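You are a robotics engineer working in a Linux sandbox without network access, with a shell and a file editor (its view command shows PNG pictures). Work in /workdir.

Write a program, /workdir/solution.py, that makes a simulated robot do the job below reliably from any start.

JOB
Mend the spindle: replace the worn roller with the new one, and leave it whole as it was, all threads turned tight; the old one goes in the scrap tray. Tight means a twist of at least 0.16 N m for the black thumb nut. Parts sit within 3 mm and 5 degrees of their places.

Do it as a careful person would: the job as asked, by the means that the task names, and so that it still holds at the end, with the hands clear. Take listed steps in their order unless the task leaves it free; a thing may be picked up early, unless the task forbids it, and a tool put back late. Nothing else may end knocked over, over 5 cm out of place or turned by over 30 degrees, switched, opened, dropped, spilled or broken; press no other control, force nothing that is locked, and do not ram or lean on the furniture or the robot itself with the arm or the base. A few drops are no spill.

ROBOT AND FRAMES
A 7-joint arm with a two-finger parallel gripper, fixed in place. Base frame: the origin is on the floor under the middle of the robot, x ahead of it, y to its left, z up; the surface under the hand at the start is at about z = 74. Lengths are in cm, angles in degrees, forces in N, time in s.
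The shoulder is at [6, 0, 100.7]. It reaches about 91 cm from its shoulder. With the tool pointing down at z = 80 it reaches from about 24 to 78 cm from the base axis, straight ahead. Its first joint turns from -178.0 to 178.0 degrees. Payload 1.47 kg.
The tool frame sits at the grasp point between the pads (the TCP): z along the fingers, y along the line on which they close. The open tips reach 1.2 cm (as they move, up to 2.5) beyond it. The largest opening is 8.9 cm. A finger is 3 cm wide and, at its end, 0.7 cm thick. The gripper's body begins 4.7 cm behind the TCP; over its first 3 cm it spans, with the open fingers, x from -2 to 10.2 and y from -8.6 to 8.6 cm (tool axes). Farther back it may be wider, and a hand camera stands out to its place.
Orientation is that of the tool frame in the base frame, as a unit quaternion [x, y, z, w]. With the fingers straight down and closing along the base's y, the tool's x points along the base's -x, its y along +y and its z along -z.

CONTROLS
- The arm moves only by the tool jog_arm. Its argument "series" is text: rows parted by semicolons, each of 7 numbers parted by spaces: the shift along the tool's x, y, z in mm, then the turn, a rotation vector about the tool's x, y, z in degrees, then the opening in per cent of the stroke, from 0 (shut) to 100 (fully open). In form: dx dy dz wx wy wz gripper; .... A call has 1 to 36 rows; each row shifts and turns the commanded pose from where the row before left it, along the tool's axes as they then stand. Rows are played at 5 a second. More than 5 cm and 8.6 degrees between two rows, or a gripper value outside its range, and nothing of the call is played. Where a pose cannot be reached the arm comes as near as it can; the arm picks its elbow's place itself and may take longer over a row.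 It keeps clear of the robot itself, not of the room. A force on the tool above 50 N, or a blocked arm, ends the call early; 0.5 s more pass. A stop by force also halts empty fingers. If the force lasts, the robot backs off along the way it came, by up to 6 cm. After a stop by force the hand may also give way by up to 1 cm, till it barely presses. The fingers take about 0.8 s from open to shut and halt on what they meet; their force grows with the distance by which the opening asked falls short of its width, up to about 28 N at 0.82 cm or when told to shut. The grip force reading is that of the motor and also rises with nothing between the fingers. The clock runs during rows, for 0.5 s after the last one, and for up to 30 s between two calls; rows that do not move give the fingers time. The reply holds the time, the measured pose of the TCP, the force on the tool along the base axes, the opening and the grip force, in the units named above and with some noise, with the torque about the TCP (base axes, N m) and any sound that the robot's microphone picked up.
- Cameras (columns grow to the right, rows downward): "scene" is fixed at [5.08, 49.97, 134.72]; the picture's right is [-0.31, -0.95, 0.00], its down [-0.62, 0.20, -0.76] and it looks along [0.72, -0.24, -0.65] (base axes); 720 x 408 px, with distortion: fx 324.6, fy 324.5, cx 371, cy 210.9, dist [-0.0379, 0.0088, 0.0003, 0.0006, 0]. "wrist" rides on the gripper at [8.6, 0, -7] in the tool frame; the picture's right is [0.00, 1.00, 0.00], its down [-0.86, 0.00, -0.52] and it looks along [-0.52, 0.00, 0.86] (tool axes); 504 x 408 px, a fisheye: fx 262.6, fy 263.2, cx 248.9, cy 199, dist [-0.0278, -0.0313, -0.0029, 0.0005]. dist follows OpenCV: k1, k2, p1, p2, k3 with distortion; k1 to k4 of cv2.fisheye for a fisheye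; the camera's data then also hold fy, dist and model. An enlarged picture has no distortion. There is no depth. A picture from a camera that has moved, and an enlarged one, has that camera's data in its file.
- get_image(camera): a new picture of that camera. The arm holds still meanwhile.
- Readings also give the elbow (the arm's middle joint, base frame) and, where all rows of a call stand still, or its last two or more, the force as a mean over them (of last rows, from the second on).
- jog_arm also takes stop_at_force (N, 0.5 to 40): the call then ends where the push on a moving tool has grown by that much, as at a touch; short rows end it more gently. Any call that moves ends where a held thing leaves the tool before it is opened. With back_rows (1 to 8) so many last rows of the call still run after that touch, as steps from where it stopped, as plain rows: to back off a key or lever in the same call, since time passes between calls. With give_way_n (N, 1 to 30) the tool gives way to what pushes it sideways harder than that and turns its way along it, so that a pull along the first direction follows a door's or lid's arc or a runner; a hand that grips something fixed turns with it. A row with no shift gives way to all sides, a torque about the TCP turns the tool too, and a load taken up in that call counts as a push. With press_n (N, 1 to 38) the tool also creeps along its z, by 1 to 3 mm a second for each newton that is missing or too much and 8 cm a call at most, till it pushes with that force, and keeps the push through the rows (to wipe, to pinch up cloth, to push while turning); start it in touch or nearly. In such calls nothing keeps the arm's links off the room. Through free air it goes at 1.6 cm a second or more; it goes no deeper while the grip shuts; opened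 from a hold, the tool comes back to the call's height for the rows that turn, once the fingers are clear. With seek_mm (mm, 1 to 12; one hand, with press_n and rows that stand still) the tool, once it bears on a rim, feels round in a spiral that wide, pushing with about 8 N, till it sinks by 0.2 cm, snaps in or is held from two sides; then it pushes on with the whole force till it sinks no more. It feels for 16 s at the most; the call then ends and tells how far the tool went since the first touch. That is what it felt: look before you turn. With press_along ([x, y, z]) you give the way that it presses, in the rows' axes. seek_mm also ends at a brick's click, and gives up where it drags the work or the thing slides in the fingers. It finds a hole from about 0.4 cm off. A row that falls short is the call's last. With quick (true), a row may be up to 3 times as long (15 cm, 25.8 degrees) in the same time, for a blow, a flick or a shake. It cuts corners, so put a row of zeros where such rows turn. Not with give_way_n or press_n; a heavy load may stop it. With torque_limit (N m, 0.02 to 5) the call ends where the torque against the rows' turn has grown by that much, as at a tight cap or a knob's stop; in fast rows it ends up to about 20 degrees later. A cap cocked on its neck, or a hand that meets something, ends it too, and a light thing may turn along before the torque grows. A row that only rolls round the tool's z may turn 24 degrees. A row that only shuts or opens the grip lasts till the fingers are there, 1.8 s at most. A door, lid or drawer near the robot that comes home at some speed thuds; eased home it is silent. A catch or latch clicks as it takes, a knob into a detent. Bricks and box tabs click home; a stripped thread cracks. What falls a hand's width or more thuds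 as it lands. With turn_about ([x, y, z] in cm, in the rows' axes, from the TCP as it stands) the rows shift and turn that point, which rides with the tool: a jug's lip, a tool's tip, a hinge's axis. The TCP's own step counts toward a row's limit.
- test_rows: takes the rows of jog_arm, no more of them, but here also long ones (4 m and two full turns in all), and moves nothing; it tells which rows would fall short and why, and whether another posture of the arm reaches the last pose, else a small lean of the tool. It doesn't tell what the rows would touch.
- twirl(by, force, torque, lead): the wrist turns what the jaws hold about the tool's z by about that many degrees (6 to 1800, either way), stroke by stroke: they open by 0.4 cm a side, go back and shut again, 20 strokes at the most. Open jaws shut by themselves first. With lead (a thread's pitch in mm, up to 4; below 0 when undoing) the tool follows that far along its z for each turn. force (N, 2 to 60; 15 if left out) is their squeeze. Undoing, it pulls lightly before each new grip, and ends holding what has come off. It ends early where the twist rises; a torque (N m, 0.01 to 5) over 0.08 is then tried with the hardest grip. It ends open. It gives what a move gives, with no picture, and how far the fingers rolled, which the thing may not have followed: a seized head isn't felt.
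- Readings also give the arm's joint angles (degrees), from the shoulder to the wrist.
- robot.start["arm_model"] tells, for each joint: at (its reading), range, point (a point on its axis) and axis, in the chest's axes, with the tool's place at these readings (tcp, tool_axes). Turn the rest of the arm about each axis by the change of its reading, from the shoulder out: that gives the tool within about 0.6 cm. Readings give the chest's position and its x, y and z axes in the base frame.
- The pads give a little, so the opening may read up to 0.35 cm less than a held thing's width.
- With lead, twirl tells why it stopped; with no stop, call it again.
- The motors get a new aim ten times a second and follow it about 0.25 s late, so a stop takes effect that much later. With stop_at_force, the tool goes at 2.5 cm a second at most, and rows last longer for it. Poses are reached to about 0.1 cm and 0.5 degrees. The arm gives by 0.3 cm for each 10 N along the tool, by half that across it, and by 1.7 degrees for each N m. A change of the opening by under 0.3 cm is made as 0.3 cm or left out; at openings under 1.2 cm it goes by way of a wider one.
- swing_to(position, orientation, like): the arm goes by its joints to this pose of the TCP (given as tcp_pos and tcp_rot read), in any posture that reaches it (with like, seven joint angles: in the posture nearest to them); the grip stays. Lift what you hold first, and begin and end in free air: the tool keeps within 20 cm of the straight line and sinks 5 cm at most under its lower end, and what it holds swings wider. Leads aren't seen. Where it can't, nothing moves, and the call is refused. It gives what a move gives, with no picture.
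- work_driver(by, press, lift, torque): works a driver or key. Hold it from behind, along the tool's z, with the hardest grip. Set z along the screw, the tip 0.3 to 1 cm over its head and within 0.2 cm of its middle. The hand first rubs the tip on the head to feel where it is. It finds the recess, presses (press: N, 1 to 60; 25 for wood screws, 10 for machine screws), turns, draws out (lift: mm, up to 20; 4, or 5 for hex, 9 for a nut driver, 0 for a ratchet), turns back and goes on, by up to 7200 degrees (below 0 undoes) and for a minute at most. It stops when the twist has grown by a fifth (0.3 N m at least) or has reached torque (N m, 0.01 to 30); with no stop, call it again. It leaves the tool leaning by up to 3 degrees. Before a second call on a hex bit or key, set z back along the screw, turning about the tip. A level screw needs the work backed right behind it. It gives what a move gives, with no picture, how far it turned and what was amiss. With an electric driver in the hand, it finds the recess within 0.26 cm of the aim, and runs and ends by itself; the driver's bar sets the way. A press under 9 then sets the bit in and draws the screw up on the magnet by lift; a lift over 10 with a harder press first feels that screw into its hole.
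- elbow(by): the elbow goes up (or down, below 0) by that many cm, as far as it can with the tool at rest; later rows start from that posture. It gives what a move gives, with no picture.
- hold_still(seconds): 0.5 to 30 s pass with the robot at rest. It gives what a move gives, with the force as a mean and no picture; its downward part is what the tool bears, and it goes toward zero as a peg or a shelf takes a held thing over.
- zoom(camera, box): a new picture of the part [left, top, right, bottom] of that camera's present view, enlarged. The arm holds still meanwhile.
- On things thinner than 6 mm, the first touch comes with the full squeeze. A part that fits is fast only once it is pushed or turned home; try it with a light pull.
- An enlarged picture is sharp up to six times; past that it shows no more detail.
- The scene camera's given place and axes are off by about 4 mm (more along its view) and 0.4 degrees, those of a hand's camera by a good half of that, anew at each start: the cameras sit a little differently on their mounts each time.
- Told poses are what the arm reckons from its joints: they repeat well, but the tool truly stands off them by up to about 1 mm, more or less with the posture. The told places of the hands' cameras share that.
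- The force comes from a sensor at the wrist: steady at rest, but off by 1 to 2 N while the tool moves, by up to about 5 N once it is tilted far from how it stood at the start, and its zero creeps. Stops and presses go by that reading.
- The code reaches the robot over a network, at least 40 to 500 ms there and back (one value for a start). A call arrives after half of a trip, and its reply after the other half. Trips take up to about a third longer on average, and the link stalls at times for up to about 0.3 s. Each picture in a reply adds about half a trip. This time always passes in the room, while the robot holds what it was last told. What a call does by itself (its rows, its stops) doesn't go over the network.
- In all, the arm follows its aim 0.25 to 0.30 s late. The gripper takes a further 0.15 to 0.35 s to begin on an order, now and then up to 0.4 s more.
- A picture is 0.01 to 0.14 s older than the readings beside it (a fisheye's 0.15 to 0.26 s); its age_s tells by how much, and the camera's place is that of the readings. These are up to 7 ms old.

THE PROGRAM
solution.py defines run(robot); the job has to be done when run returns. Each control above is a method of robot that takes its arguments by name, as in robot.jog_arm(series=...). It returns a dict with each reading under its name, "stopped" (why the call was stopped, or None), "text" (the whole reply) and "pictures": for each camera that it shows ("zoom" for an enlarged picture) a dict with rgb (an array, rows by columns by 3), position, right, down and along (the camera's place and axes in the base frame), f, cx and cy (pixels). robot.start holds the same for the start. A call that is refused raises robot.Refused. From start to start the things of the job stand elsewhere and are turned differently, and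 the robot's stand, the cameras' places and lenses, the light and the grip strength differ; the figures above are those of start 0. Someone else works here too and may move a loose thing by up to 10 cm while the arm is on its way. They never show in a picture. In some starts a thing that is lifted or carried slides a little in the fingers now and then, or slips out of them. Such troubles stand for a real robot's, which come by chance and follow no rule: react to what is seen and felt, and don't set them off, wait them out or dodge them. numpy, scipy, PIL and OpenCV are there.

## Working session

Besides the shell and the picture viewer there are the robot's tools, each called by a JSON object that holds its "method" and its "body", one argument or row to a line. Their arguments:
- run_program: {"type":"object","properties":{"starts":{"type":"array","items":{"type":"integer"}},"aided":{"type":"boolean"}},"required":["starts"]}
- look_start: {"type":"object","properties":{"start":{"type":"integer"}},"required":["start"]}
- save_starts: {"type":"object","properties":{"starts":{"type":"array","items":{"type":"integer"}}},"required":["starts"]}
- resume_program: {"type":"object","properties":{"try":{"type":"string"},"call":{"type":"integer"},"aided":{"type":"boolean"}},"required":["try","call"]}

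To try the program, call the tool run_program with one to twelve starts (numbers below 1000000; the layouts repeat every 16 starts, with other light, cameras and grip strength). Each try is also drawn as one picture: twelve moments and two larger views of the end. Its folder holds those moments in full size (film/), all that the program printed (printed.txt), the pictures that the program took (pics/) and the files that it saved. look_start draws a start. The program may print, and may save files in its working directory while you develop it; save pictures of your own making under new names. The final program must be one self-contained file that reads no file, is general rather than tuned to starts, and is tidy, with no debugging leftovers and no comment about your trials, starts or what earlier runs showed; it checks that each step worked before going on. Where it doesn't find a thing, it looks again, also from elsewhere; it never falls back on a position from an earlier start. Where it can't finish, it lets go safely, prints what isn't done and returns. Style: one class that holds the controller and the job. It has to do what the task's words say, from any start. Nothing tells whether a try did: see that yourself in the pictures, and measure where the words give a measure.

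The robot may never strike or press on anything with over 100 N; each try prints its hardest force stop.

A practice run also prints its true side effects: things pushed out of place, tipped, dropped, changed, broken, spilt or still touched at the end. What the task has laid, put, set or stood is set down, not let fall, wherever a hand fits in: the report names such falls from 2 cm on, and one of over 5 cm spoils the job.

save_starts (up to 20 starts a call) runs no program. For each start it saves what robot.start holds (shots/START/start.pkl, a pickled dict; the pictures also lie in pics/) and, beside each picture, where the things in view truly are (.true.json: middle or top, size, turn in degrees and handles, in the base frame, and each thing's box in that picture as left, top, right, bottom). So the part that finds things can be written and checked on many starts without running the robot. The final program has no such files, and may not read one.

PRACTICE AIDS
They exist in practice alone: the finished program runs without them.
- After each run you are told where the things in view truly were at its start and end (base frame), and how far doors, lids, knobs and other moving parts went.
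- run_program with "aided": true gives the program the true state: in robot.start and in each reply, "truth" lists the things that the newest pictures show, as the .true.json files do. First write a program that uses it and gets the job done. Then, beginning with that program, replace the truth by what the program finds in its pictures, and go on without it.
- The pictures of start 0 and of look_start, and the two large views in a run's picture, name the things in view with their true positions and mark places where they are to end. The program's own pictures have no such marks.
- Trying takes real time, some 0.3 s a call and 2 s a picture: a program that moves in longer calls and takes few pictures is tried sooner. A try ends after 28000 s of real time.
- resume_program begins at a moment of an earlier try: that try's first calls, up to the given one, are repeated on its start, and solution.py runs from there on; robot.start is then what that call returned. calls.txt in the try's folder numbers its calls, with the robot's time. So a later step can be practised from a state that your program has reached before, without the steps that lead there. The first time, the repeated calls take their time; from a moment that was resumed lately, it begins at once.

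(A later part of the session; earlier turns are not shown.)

{"method": "run_program", "body": {
  "starts": [0,1,4,7,10,11,15,6]
}}

```text
start 0: the program ran to its end; ended at 45 s after 23 calls; force stops 0; side effects: none; picture: runs/010_start0/film.png
truly, at the start (base frame, cm): new roller middle [47.3, 0.4, 75.4], turned -5.0 degrees; green guide wheel middle [56.6, 7.1, 80.1], turned -45.0 degrees; brass sleeve middle [56.6, 7.1, 81.5], turned -45.0 degrees; ball bearing middle [56.6, 7.1, 82.9], turned -45.0 degrees; orange collar middle [56.6, 7.1, 84.1], turned -45.0 degrees; white drive gear middle [56.6, 7.1, 85.3], turned -45.0 degrees; black thumb nut middle [56.6, 7.1, 86.7], turned -45.0 degrees; worn roller middle [56.6, 7.1, 78.2], turned -45.0 degrees; scrap tray top [38.5, 6.7, 74.4], turned -45.0 degrees; scrap tray middle [38.5, 6.7, 75.2], turned -45.0 degrees; feed spindle leaflet middle [69.8, 20.4, 87.3], turned -42.0 degrees; ink cube middle [64.0, -20.2, 74.9], turned -45.0 degrees
truly, at the end (base frame, cm): new roller middle [47.3, 0.4, 75.4], turned -5.0 degrees; green guide wheel middle [56.6, 7.1, 80.1], turned -45.0 degrees; brass sleeve middle [56.6, 7.1, 81.5], turned -45.0 degrees; ball bearing middle [56.6, 7.1, 82.9], turned -45.0 degrees; orange collar middle [56.6, 7.1, 84.1], turned -45.0 degrees; white drive gear middle [56.6, 7.1, 85.3], turned -45.0 degrees; black thumb nut middle [56.6, 7.1, 86.7], turned -45.0 degrees; worn roller middle [56.6, 7.1, 78.2], turned -45.0 degrees; scrap tray top [38.5, 6.7, 74.4], turned -45.0 degrees; feed spindle leaflet middle [69.8, 20.4, 87.3], turned -42.0 degrees; scrap tray middle [38.5, 6.7, 75.2], turned -45.0 degrees; ribbon middle [70.4, -13.8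, 74.9], turned -45.0 degrees; ink cube middle [64.0, -20.2, 74.9], turned -45.0 degrees; sticker pack middle [80.6, -9.9, 74.8], turned -45.0 degrees; yellow roll middle [76.4, -19.8, 75.1], turned -45.0 degrees; hello stamp middle [69.6, -25.8, 75.0], turned -45.0 degrees
  [10] t14 sight thumb nut c[56.256  7.117 86.424] ax[0. 0. 1.] e0.62 col1.00
  [12] t19 sight thumb nut c[56.551  7.322 86.432] ax[0. 0. 1.] e0.63 col1.00
  [14] t27 sight thumb nut c[56.394  6.82  86.446] ax[0. 0. 1.] e0.68 col0.41
  [16] t32 sight thumb nut c[56.278  7.131 86.45 ] ax[0. 0. 1.] e0.64 col1.00
  mount [ 0.108 -0.179 -0.148  0.03   0.019  0.001] nut [56.518  7.051 86.473]
  [24] t45 sight thumb nut c[56.532  7.032 86.495] ax[0. 0. 1.] e0.66 col1.00
  mount [ 0.056 -0.115 -0.272 -0.034  0.219  0.145] nut [56.518  7.049 86.63 ]
foot [56.518  7.049 73.93 ]

start 1: the program ran to its end; ended at 51 s after 23 calls; force stops 0; side effects: none; picture: runs/010_start1/film.png
truly, at the start (base frame, cm): new roller middle [64.2, -0.9, 75.4], turned -1.0 degrees; green guide wheel middle [63.6, 21.2, 80.1], turned -45.0 degrees; white drive gear middle [63.6, 21.2, 85.3], turned -45.0 degrees; black thumb nut middle [63.6, 21.2, 86.7], turned -45.0 degrees; worn roller middle [63.6, 21.2, 78.2], turned -45.0 degrees; scrap tray top [45.6, 20.9, 74.4], turned -45.0 degrees
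truly, at the end (base frame, cm): new roller middle [64.2, -0.9, 75.4], turned -1.0 degrees; green guide wheel middle [63.6, 21.2, 80.1], turned -45.0 degrees; brass sleeve middle [63.6, 21.2, 81.5], turned -45.0 degrees; ball bearing middle [63.6, 21.2, 82.9], turned -45.0 degrees; orange collar middle [63.6, 21.2, 84.1], turned -45.0 degrees; white drive gear middle [63.6, 21.2, 85.3], turned -45.0 degrees; black thumb nut middle [63.6, 21.2, 86.7], turned -45.0 degrees; worn roller middle [63.6, 21.2, 78.2], turned -45.0 degrees; scrap tray top [45.6, 20.9, 74.4], turned -45.0 degrees; feed spindle leaflet middle [81.1, 33.5, 87.3], turned -40.0 degrees; scrap tray middle [45.6, 20.9, 75.2], turned -45.0 degrees; ribbon middle [77.4, 0.4, 74.9], turned -45.0 degrees; ink cube middle [71.1, -6.0, 74.9], turned -45.0 degrees; sticker pack middle [87.7, 4.2, 74.8], turned -45.0 degrees; yellow roll middle [83.4, -5.7, 75.1], turned -45.0 degrees; hello stamp middle [76.7, -11.7, 75.0], turned -45.0 degrees
  [10] t16 sight thumb nut c[63.804 21.245 86.777] ax[0. 0. 1.] e0.63 col1.00
  [12] t21 sight thumb nut c[63.717 21.119 86.754] ax[0. 0. 1.] e0.62 col1.00
  [14] t30 sight thumb nut c[63.681 21.319 86.813] ax[0. 0. 1.] e0.67 col0.81
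  [16] t36 sight thumb nut c[63.787 21.238 86.788] ax[0. 0. 1.] e0.64 col1.00
  mount [-0.014  0.1    0.029 -0.011  0.015  0.008] nut [63.687 21.202 86.813]
  [24] t50 sight thumb nut c[63.7   21.212 86.828] ax[0. 0. 1.] e0.65 col1.00
  mount [-0.002  0.02   0.181  0.027 -0.031 -0.018] nut [63.687 21.202 86.64 ]
foot [63.687 21.202 73.94 ]

start 4: the program ran to its end; ended at 48 s after 23 calls; force stops 0; side effects: none; picture: runs/010_start4/film.png
truly, at the start (base frame, cm): new roller middle [74.2, 12.6, 75.4], turned -22.0 degrees; green guide wheel middle [74.2, 3.5, 80.1], turned -45.0 degrees; white drive gear middle [74.2, 3.5, 85.3], turned -45.0 degrees; black thumb nut middle [74.2, 3.5, 86.7], turned -45.0 degrees; worn roller middle [74.2, 3.5, 78.2], turned -45.0 degrees; scrap tray top [76.4, -14.1, 74.4], turned -106.0 degrees
truly, at the end (base frame, cm): new roller middle [74.2, 12.6, 75.4], turned -22.0 degrees; green guide wheel middle [74.2, 3.5, 80.1], turned -45.0 degrees; brass sleeve middle [74.2, 3.5, 81.5], turned -45.0 degrees; ball bearing middle [74.2, 3.5, 82.9], turned -45.0 degrees; orange collar middle [74.2, 3.5, 84.1], turned -45.0 degrees; white drive gear middle [74.2, 3.5, 85.3], turned -45.0 degrees; black thumb nut middle [74.2, 3.5, 86.7], turned -45.0 degrees; worn roller middle [74.2, 3.5, 78.2], turned -45.0 degrees; scrap tray top [76.4, -14.1, 74.4], turned -106.0 degrees; feed spindle leaflet middle [93.3, 15.3, 87.3], turned -43.0 degrees; scrap tray middle [76.4, -14.1, 75.2], turned -106.0 degrees; ribbon middle [88.0, -17.3, 74.9], turned -45.0 degrees; ink cube middle [81.7, -23.7, 74.9], turned -45.0 degrees; sticker pack middle [98.3, -13.4, 74.8], turned -45.0 degrees; yellow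 roll middle [94.0, -23.3, 75.1], turned -45.0 degrees; hello stamp middle [87.3, -29.3, 75.0], turned -45.0 degrees
  [10] t15 sight thumb nut c[74.449  3.755 86.983] ax[0. 0. 1.] e0.62 col1.00
  [12] t20 sight thumb nut c[74.357  3.373 86.961] ax[0. 0. 1.] e0.66 col1.00
  [14] t28 sight thumb nut c[74.105  3.88  86.947] ax[0. 0. 1.] e0.67 col0.68
  [16] t33 sight thumb nut c[74.457  3.727 86.991] ax[0. 0. 1.] e0.63 col1.00
  mount [ 0.112  0.209  0.165 -0.021 -0.009 -0.013] nut [74.184  3.606 86.935]
  [24] t48 sight thumb nut c[74.177  3.624 86.938] ax[0. 0. 1.] e0.65 col1.00
  mount [ 0.163 -0.004  0.49  -0.095 -0.211 -0.103] nut [74.184  3.608 86.56 ]
foot [74.184  3.608 73.86 ]

start 7: the program ran to its end; ended at 51 s after 23 calls; force stops 0; side effects: none; picture: runs/010_start7/film.png
truly, at the start (base frame, cm): new roller middle [59.5, 23.3, 75.4], turned -30.0 degrees; green guide wheel middle [55.0, 40.0, 80.1], turned -90.0 degrees; brass sleeve middle [55.0, 40.0, 81.5], turned -90.0 degrees; ball bearing middle [55.0, 40.0, 82.9], turned -90.0 degrees; orange collar middle [55.0, 40.0, 84.1], turned -90.0 degrees; white drive gear middle [55.0, 40.0, 85.3], turned -90.0 degrees; black thumb nut middle [55.0, 40.0, 86.7], turned -90.0 degrees; worn roller middle [55.0, 40.0, 78.2], turned -90.0 degrees; scrap tray top [42.0, 52.5, 74.4], turned -90.0 degrees; ink cube middle [41.0, 15.5, 74.9], turned -90.0 degrees; hello stamp middle [41.0, 7.5, 75.0], turned -90.0 degrees; ribbon middle [50.0, 15.5, 74.9], turned -90.0 degrees; yellow roll middle [50.0, 7.0, 75.1], turned -90.0 degrees
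truly, at the end (base frame, cm): new roller middle [59.5, 23.3, 75.4], turned -30.0 degrees; green guide wheel middle [55.0, 40.0, 80.1], turned -90.0 degrees; brass sleeve middle [55.0, 40.0, 81.5], turned -90.0 degrees; ball bearing middle [55.0, 40.0, 82.9], turned -90.0 degrees; orange collar middle [55.0, 40.0, 84.1], turned -90.0 degrees; white drive gear middle [55.0, 40.0, 85.3], turned -90.0 degrees; black thumb nut middle [55.0, 40.0, 86.7], turned -90.0 degrees; worn roller middle [55.0, 40.0, 78.2], turned -90.0 degrees; scrap tray top [42.0, 52.5, 74.4], turned -90.0 degrees; feed spindle leaflet middle [76.2, 40.0, 87.3], turned -92.0 degrees; scrap tray middle [42.0, 52.5, 75.2], turned -90.0 degrees; ribbon middle [50.0, 15.5, 74.9], turned -90.0 degrees; ink cube middle [41.0, 15.5, 74.9], turned -90.0 degrees; sticker pack middle [60.0, 11.0, 74.8], turned -90.0 degrees; yellow roll middle [50.0, 7.0, 75.1], turned -90.0 degrees; hello stamp middle [41.0, 7.5, 75.0], turned -90.0 degrees
truly, parts that move: teal box inner wall turns from 90 (shut) to 0 (open) degrees: 0 at the start, 0 to 0 on the way, 0 at the end
  [10] t16 sight thumb nut c[54.814 40.349 86.475] ax[0. 0. 1.] e0.66 col1.00
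  [12] t22 sight thumb nut c[55.197 40.188 86.541] ax[0. 0. 1.] e0.64 col1.00
  [14] t30 sight thumb nut c[54.651 39.988 86.512] ax[0. 0. 1.] e0.67 col1.00
  [16] t36 sight thumb nut c[54.847 40.343 86.547] ax[0. 0. 1.] e0.67 col1.00
  mount [ 0.266  0.096  0.041 -0.009  0.046  0.003] nut [54.935 40.049 86.549]
  [24] t50 sight thumb nut c[54.943 40.066 86.545] ax[0. 0. 1.] e0.66 col1.00
  mount [ 0.285  0.179 -0.027  0.164 -0.027 -0.06 ] nut [54.935 40.05  86.62 ]
foot [54.935 40.05  73.92 ]

start 10: the program ran to its end; ended at 56 s after 23 calls; force stops 0; side effects: none; picture: runs/010_start10/film.png
truly, at the start (base frame, cm): new roller middle [53.4, 20.9, 75.4], turned 41.0 degrees; green guide wheel middle [60.1, 10.6, 80.1], turned -45.0 degrees; brass sleeve middle [60.1, 10.6, 81.5], turned -45.0 degrees; ball bearing middle [60.1, 10.6, 82.9], turned -45.0 degrees; orange collar middle [60.1, 10.6, 84.1], turned -45.0 degrees; white drive gear middle [60.1, 10.6, 85.3], turned -45.0 degrees; black thumb nut middle [60.1, 10.6, 86.7], turned -45.0 degrees; worn roller middle [60.1, 10.6, 78.2], turned -45.0 degrees; scrap tray top [59.1, 0.4, 74.4], turned -107.0 degrees; door lever middle [57.3, 66.0, 102.1], turned to -0.0 degrees (shut 0.0, open 40.0)
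truly, at the end (base frame, cm): new roller middle [53.4, 20.9, 75.4], turned 41.0 degrees; green guide wheel middle [60.1, 10.6, 80.1], turned -45.0 degrees; brass sleeve middle [60.1, 10.6, 81.5], turned -45.0 degrees; ball bearing middle [60.1, 10.6, 82.9], turned -45.0 degrees; orange collar middle [60.1, 10.6, 84.1], turned -45.0 degrees; white drive gear middle [60.1, 10.6, 85.3], turned -45.0 degrees; black thumb nut middle [60.1, 10.6, 86.7], turned -45.0 degrees; worn roller middle [60.1, 10.6, 78.2], turned -45.0 degrees; scrap tray top [59.1, 0.4, 74.4], turned -107.0 degrees; scrap tray middle [59.1, 0.4, 75.2], turned -107.0 degrees; feed spindle leaflet middle [76.3, 23.4, 87.3], turned -44.0 degrees; ribbon middle [73.9, -10.3, 74.9], turned -45.0 degrees; ink cube middle [67.5, -16.6, 74.9], turned -45.0 degrees; sticker pack middle [84.1, -6.4, 74.8], turned -45.0 degrees; yellow roll middle [79.9, -16.3, 75.1], turned -45.0 degrees; hello stamp middle [73.2, -22.3, 75.0], turned -45.0 degrees
truly, parts that move: door lever turns from 0 (shut) to 40 (open) degrees: -0 at the start, -0 to -0 on the way, -0 at the end
  [10] t17 sight thumb nut c[60.241 10.395 86.59 ] ax[0. 0. 1.] e0.64 col1.00
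  [12] t23 sight thumb nut c[59.949 10.536 86.613] ax[0. 0. 1.] e0.62 col1.00
  [14] t32 sight thumb nut c[60.416 10.683 86.598] ax[0. 0. 1.] e0.66 col0.92
  [16] t38 sight thumb nut c[60.257 10.407 86.629] ax[0. 0. 1.] e0.63 col1.00
  mount [-0.242  0.026  0.028  0.017 -0.03   0.002] nut [60.169 10.651 86.6  ]
  [24] t55 sight thumb nut c[60.078 10.629 86.562] ax[0. 0. 1.] e0.64 col1.00
  mount [-0.258 -0.098 -0.019 -0.581  0.026 -0.018] nut [60.166 10.651 86.67 ]
foot [60.166 10.651 73.97 ]

start 11: the program crashed; ended at 28 s after 13 calls; force stops 0; side effects: none; picture: runs/010_start11/film.png
truly, at the start (base frame, cm): new roller middle [59.5, 21.3, 75.4], turned 11.0 degrees; green guide wheel middle [74.2, 10.6, 80.1], turned -45.0 degrees; brass sleeve middle [74.2, 10.6, 81.5], turned -45.0 degrees; ball bearing middle [74.2, 10.6, 82.9], turned -45.0 degrees; orange collar middle [74.2, 10.6, 84.1], turned -45.0 degrees; white drive gear middle [74.2, 10.6, 85.3], turned -45.0 degrees; black thumb nut middle [74.2, 10.6, 86.7], turned -45.0 degrees; worn roller middle [74.2, 10.6, 78.2], turned -45.0 degrees; scrap tray top [56.2, 10.3, 74.4], turned -45.0 degrees
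truly, at the end (base frame, cm): new roller middle [59.5, 21.3, 75.4], turned 11.0 degrees; green guide wheel middle [74.2, 10.6, 80.1], turned -45.0 degrees; brass sleeve middle [74.2, 10.6, 81.5], turned -45.0 degrees; ball bearing middle [74.2, 10.6, 82.9], turned -45.0 degrees; orange collar middle [74.2, 10.6, 84.1], turned -45.0 degrees; white drive gear middle [74.2, 10.6, 85.3], turned -45.0 degrees; black thumb nut middle [74.2, 10.6, 86.7], turned -45.0 degrees; worn roller middle [74.2, 10.6, 78.2], turned -45.0 degrees; scrap tray top [56.2, 10.3, 74.4], turned -45.0 degrees; feed spindle leaflet middle [86.9, 21.9, 87.3], turned -50.0 degrees; scrap tray middle [56.2, 10.3, 75.2], turned -45.0 degrees; ribbon middle [88.0, -10.3, 74.9], turned -45.0 degrees; ink cube middle [81.7, -16.6, 74.9], turned -45.0 degrees; sticker pack middle [98.3, -6.4, 74.8], turned -45.0 degrees; yellow roll middle [94.0, -16.3, 75.1], turned -45.0 degrees; hello stamp middle [87.3, -22.3, 75.0], turned -45.0 degrees
  [10] t14 sight thumb nut c[74.165 10.835 86.846] ax[0. 0. 1.] e0.62 col1.00
  [12] t19 sight thumb nut c[74.444 10.731 86.861] ax[0. 0. 1.] e0.61 col1.00
  [14] t28 sight thumb nut c[74.012 10.636 86.873] ax[0. 0. 1.] e0.67 col0.30
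Traceback (most recent call last):
  File "solution.py", line 571, in run
    j = Dev(robot); j.run(); print('foot', j.foot)
                    ~~~~~^^
  File "solution.py", line 556, in run
    self.measure_spindle()
    ~~~~~~~~~~~~~~~~~~~~^^
  File "solution.py", line 507, in measure_spindle
    sightings.append(self.nut_in_camera())
                     ~~~~~~~~~~~~~~~~~~^^
  File "solution.py", line 524, in nut_in_camera
    raise RuntimeError("the thumb nut was not seen on the spindle")
RuntimeError: the thumb nut was not seen on the spindle

start 15: the program ran to its end; ended at 46 s after 23 calls; force stops 0; side effects: none; picture: runs/010_start15/film.png
truly, at the start (base frame, cm): new roller middle [58.0, -9.7, 75.4], turned -70.0 degrees; green guide wheel middle [70.7, 7.1, 80.1], turned -45.0 degrees; brass sleeve middle [70.7, 7.1, 81.5], turned -45.0 degrees; white drive gear middle [70.7, 7.1, 85.3], turned -45.0 degrees; black thumb nut middle [70.7, 7.1, 86.7], turned -45.0 degrees; worn roller middle [70.7, 7.1, 78.2], turned -45.0 degrees; scrap tray top [60.5, 5.4, 74.4], turned -168.0 degrees; scrap tray middle [60.5, 5.4, 75.2], turned -168.0 degrees
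truly, at the end (base frame, cm): new roller middle [58.0, -9.7, 75.4], turned -70.0 degrees; green guide wheel middle [70.7, 7.1, 80.1], turned -45.0 degrees; brass sleeve middle [70.7, 7.1, 81.5], turned -45.0 degrees; ball bearing middle [70.7, 7.1, 82.9], turned -45.0 degrees; orange collar middle [70.7, 7.1, 84.1], turned -45.0 degrees; white drive gear middle [70.7, 7.1, 85.3], turned -45.0 degrees; black thumb nut middle [70.7, 7.1, 86.7], turned -45.0 degrees; worn roller middle [70.7, 7.1, 78.2], turned -45.0 degrees; scrap tray top [60.5, 5.4, 74.4], turned -168.0 degrees; scrap tray middle [60.5, 5.4, 75.2], turned -168.0 degrees; feed spindle leaflet middle [91.8, 17.2, 87.3], turned -45.0 degrees; ribbon middle [84.5, -13.8, 74.9], turned -45.0 degrees; ink cube middle [78.1, -20.2, 74.9], turned -45.0 degrees; sticker pack middle [94.8, -9.9, 74.8], turned -45.0 degrees; yellow roll middle [90.5, -19.8, 75.1], turned -45.0 degrees; hello stamp middle [83.8, -25.8, 75.0], turned -45.0 degrees
  [10] t14 sight thumb nut c[70.487  7.199 86.48 ] ax[0. 0. 1.] e0.63 col1.00
  [12] t19 sight thumb nut c[70.851  7.245 86.494] ax[0. 0. 1.] e0.64 col1.00
  [14] t27 sight thumb nut c[70.494  6.896 86.487] ax[0. 0. 1.] e0.67 col0.88
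  [16] t32 sight thumb nut c[70.483  7.197 86.444] ax[0. 0. 1.] e0.63 col1.00
  mount [ 0.186 -0.131 -0.109  0.     0.038  0.007] nut [70.701  7.035 86.502]
  [24] t46 sight thumb nut c[70.672  7.037 86.48 ] ax[0. 0. 1.] e0.65 col1.00
  mount [ 0.197 -0.088 -0.23  -0.103 -0.006 -0.017] nut [70.701  7.035 86.64 ]
foot [70.701  7.035 73.94 ]

start 6: the program ran to its end; ended at 47 s after 23 calls; force stops 0; side effects: none; picture: runs/010_start6/film.png
truly, at the start (base frame, cm): new roller middle [75.7, 5.9, 75.4], turned 165.0 degrees; green guide wheel middle [70.7, 14.1, 80.1], turned -45.0 degrees; brass sleeve middle [70.7, 14.1, 81.5], turned -45.0 degrees; white drive gear middle [70.7, 14.1, 85.3], turned -45.0 degrees; black thumb nut middle [70.7, 14.1, 86.7], turned -45.0 degrees; worn roller middle [70.7, 14.1, 78.2], turned -45.0 degrees; scrap tray top [52.7, 13.8, 74.4], turned -45.0 degrees; scrap tray middle [52.7, 13.8, 75.2], turned -45.0 degrees
truly, at the end (base frame, cm): new roller middle [75.7, 5.9, 75.4], turned 165.0 degrees; green guide wheel middle [70.7, 14.1, 80.1], turned -45.0 degrees; brass sleeve middle [70.7, 14.1, 81.5], turned -45.0 degrees; ball bearing middle [70.7, 14.1, 82.9], turned -45.0 degrees; orange collar middle [70.7, 14.1, 84.1], turned -45.0 degrees; white drive gear middle [70.7, 14.1, 85.3], turned -45.0 degrees; black thumb nut middle [70.7, 14.1, 86.7], turned -45.0 degrees; worn roller middle [70.7, 14.1, 78.2], turned -45.0 degrees; scrap tray top [52.7, 13.8, 74.4], turned -45.0 degrees; scrap tray middle [52.7, 13.8, 75.2], turned -45.0 degrees; feed spindle leaflet middle [89.2, 27.3, 87.3], turned -45.0 degrees; ribbon middle [84.5, -6.7, 74.9], turned -45.0 degrees; ink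 cube middle [78.1, -13.1, 74.9], turned -45.0 degrees; sticker pack middle [94.8, -2.8, 74.8], turned -45.0 degrees; yellow roll middle [90.5, -12.7, 75.1], turned -45.0 degrees; hello stamp middle [83.8, -18.7, 75.0], turned -45.0 degrees
  [10] t15 sight thumb nut c[70.856 14.352 86.828] ax[0. 0. 1.] e0.64 col1.00
  [12] t20 sight thumb nut c[70.956 13.939 86.911] ax[0. 0. 1.] e0.62 col1.00
  [14] t28 sight thumb nut c[70.492 14.351 86.883] ax[0. 0. 1.] e0.68 col0.90
  [16] t33 sight thumb nut c[70.884 14.347 86.891] ax[0. 0. 1.] e0.64 col1.00
  mount [ 0.177  0.195  0.153 -0.024  0.022 -0.005] nut [70.684 14.113 86.867]
  [24] t47 sight thumb nut c[70.653 14.105 86.877] ax[0. 0. 1.] e0.64 col1.00
  mount [ 0.176 -0.029  0.381 -0.393  0.028  0.022] nut [70.682 14.113 86.62 ]
foot [70.682 14.113 73.92 ]
```

```bash
cd /workdir && ls && ls dev runs && cat dev/head.py
```

```text
dev
mont.py
pics
runs
shots
solution.py
start0
sum.py
dev:
base.py
body.py
dbg.py
e1.py
e2.py
e3.py
e4.py
e5.py
head.py
main.py
util.py
v1.py
v2.py
v3.py
v4.py

runs:
002_start1
003_start3
004_start3
005_start3
006_start3
007_start3
008_start3
010_start0
010_start1
010_start10
010_start11
010_start15
010_start4
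010_start6
010_start7
"""Mends the feed spindle: takes it apart, swaps the roller and builds it up again.

Lengths are in cm and angles in degrees. A hand pose is a TCP position with a heading (the
side that the camera is on) and a tilt (the fingers lean toward the heading, camera on top).
"""
import itertools
from collections import namedtuple

import cv2
import numpy as np
from scipy import ndimage, optimize
from scipy.spatial.transform import Rotation

# seat: height of the underside over the bench when assembled; rings: radii of the edges on a
# face; band: radius at which a face shows its colour; tilt: how the hand holds it on the rod.
Part = namedtuple("Part", "name radius height seat rings band colour tilt")
NUT = Part("thumb nut", 1.5, 1.4, 12.0, (1.5, 1.4, 0.43), 0.9, "black", 0)
GEAR = Part("drive gear", 1.8, 1.2, 10.7, (1.8, 1.6, 0.43), 1.1, "white", 0)
COLLAR = Part("collar", 1.25, 1.2, 9.5, (1.25, 0.43), 0.85, "orange", 0)
BEARING = Part("ball bearing", 1.1, 1.1, 8.4, (1.1, 0.91, 0.63, 0.43), 0.77, "red", 0)
SLEEVE = Part("brass sleeve", 0.8, 1.8, 6.6, (0.8, 0.43), 0.62, "brass", 0)
WHEEL = Part("guide wheel", 2.0, 1.0, 5.6, (2.0, 0.43), 1.3, "green", 0)
WORN = Part("worn roller", 1.5, 2.8, 2.8, (1.5, 0.8, 0.43), 1.15, "brown", 30)
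NEW = WORN._replace(name="new roller", colour="blue")
SPACERS = (WHEEL, SLEEVE, BEARING, COLLAR, GEAR)

Sighting = namedtuple("Sighting", "centre axis edges colour")

BENCH = 74.0
ROD_TOP = 12.6
STACK_TOP = NUT.seat + NUT.height
PITCH_MM = 1.25
STROKE = 8.89
UP = np.array([0.0, 0.0, 1.0])
CAMERA_AT = np.array([8.6, 0.0, -7.0])
CAMERA_AXES = np.array([[0.0, -0.856, -0.517], [1.0, 0.0, 0.0], [0.0, -0.517, 0.856]])
CELL = 0.25
MAP_HALF = 42.0


def unit(v):
    return v / (np.linalg.norm(v) + 1e-12)


def ramp(v, low, high):
    return np.clip((v - low) / (high - low), 0, 1)


def wrap(angle):
    return (angle + 180) % 360 - 180


def level(heading):
    return np.array([np.cos(np.radians(heading)), np.sin(np.radians(heading)), 0.0])


def ring(radius, z, count):
    return np.array([radius * level(a) + z * UP for a in np.arange(count) * 360 / count])


def turn(rotvec_degrees):
    return Rotation.from_rotvec(rotvec_degrees, degrees=True).as_matrix()


def rotvec(matrix):
    return Rotation.from_matrix(matrix).as_rotvec(degrees=True)


def attitude(heading, tilt=0.0):
    x = level(heading)
    return np.column_stack([x, np.cross(-UP, x), -UP]) @ turn([0, tilt, 0])


def tip_depth(gap):
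    """How far the finger tips reach beyond the TCP at an opening."""
    return np.interp(gap, [0, 1.6, 2.2, 3, 4, 5.3, 8.9], [2.47, 2.55, 2.55, 2.5, 2.42, 2.25, 1.23])


def project(view, points):
    d = points - view["position"]
    x, y, z = d @ view["right"], d @ view["down"], d @ view["along"]
    r = np.hypot(x, y) + 1e-9
    if view.get("model") == "fisheye":
        t = np.arctan2(r, z)
        scale = np.where(t < 1.1, t * np.polyval([*view["dist"][::-1], 1], t * t), 9.0) / r
    else:
        z = np.maximum(z, 1e-3)
        k = view.get("dist", (0, 0))
        rr = np.minimum((r / z) ** 2, 4.0)
        scale = (1 + k[0] * rr + k[1] * rr * rr) / z
    return np.stack([view["cx"] + view["f"] * x * scale,
                     view["cy"] + view.get("fy", view["f"]) * y * scale], -1)


def sample(image, pixels):
    """Bilinear look-up at pixels of any shape (..., n, 2); zero outside the image."""
    flat = np.clip(pixels, -9, 9999).astype(np.float32).reshape(-1, pixels.shape[-2], 2)
    out = [cv2.remap(image, flat[i:i + 30000], None, cv2.INTER_LINEAR) for i in range(0, len(flat), 30000)]
    return np.concatenate(out).reshape(pixels.shape[:-1] + image.shape[2:])


def log_image(view):
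    return np.log(view["rgb"].astype(np.float32) + 8)


def gradient_tensor(image, blur):
    """Products of the colour gradients, scaled so that a step edge gives its height."""
    smooth = cv2.GaussianBlur(image, (0, 0), blur)
    gx, gy = (cv2.Sobel(smooth, cv2.CV_32F, *order, scale=blur * 0.31) for order in ((1, 0), (0, 1)))
    return np.dstack([(gx * gx).mean(2), (gx * gy).mean(2), (gy * gy).mean(2)])


def outline(part, axis, eye):
    """Points and tangents of a part's visible edges, about its centre, for an eye at that offset."""
    axis = axis if axis @ eye >= 0 else -axis
    across = eye - axis * (axis @ eye) + 1e-6
    u, half = unit(across), axis * part.height / 2
    w = np.cross(axis, u)
    c, s, _ = ring(1, 0, 48).T[..., None]
    radial, tangent = c * u + s * w, c * w - s * u
    near = radial @ eye > part.radius
    edges = [(part.radius * radial[near] - half, tangent[near])]
    if axis @ eye > part.height / 2:
        edges += [(r * radial + half, tangent) for r in part.rings]
    else:
        edges.append((part.radius * radial[near] + half, tangent[near]))
    graze = part.radius / np.linalg.norm(across)
    if graze < 0.7:
        along = np.linspace(-0.8, 0.8, int(8 * part.height))[:, None] * half
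        for side in (-1, 1):
            flank = part.radius * (graze * u + side * np.sqrt(1 - graze ** 2) * w)
            edges.append((flank + along, np.tile(axis, (len(along), 1))))
    return np.vstack([e[0] for e in edges]), np.vstack([e[1] for e in edges])


def edge_match(view, tensor, part, centres, axis, soft):
    """How well the picture's edges follow a part's outline (0 to 1), for each of the centres."""
    middle = centres.mean(0)
    points, tangents = outline(part, axis, view["position"] - middle)
    t = project(view, middle + points + 0.01 * tangents) - project(view, middle + points)
    tx, ty = (t / (np.linalg.norm(t, axis=1, keepdims=True) + 1e-9)).T
    j = sample(tensor, project(view, centres[:, None] + points))
    lengthwise = np.abs(j[..., 0] * tx * tx + 2 * j[..., 1] * tx * ty + j[..., 2] * ty * ty)
    crosswise = np.abs(j[..., 0] + j[..., 2] - lengthwise)
    strength = np.maximum(np.sqrt(crosswise) - np.sqrt(lengthwise), 0)
    return (strength / (strength + soft)).mean(1)


def fit_part(view, part, centre, shifts, span, axes=(UP,), loose=(), swivels=()):
    """Finds a part within span of centre along two shifts, with its axis among the given ones.

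    The result is then refined along the shifts and the loose directions, and about the swivels.
    Returns the centre, the axis and the edge match.
    """
    image = log_image(view)
    pixels_per_cm = view["f"] / ((centre - view["position"]) @ view["along"])
    step = max(0.06, span / 22)
    coarse = gradient_tensor(image, max(1.0, 0.75 * step * pixels_per_cm))
    ticks = np.arange(-span, span + step / 2, step)
    centres = centre + np.array(list(itertools.product(ticks, ticks))) @ np.array(shifts)
    scores = np.array([edge_match(view, coarse, part, centres, axis, 0.08) for axis in axes])
    best_axis, best_centre = np.unravel_index(scores.argmax(), scores.shape)
    directions = np.array([*shifts, *loose])
    count = len(directions)

    def pose(x):
        swivel = 20 * x[count:] @ np.array(swivels).reshape(-1, 3)
        return centres[best_centre] + x[:count] @ directions, turn(swivel) @ axes[best_axis]

    def mismatch(x, tensor, soft):
        at, axis = pose(x)
        return -edge_match(view, tensor, part, at[None], axis, soft)[0]

    x = np.zeros(count + len(swivels))
    for blur in (0.04, 0.016):
        tensor = gradient_tensor(image, max(1.0, blur * pixels_per_cm))
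        simplex = x + np.vstack([0 * x, 1.5 * blur * np.eye(len(x))])
        x = optimize.minimize(mismatch, x, (tensor, 0.15), "Nelder-Mead",
                              options={"initial_simplex": simplex, "xatol": 2e-3, "fatol": 1e-4}).x
    return (*pose(x), -mismatch(x, tensor, 0.05))
```

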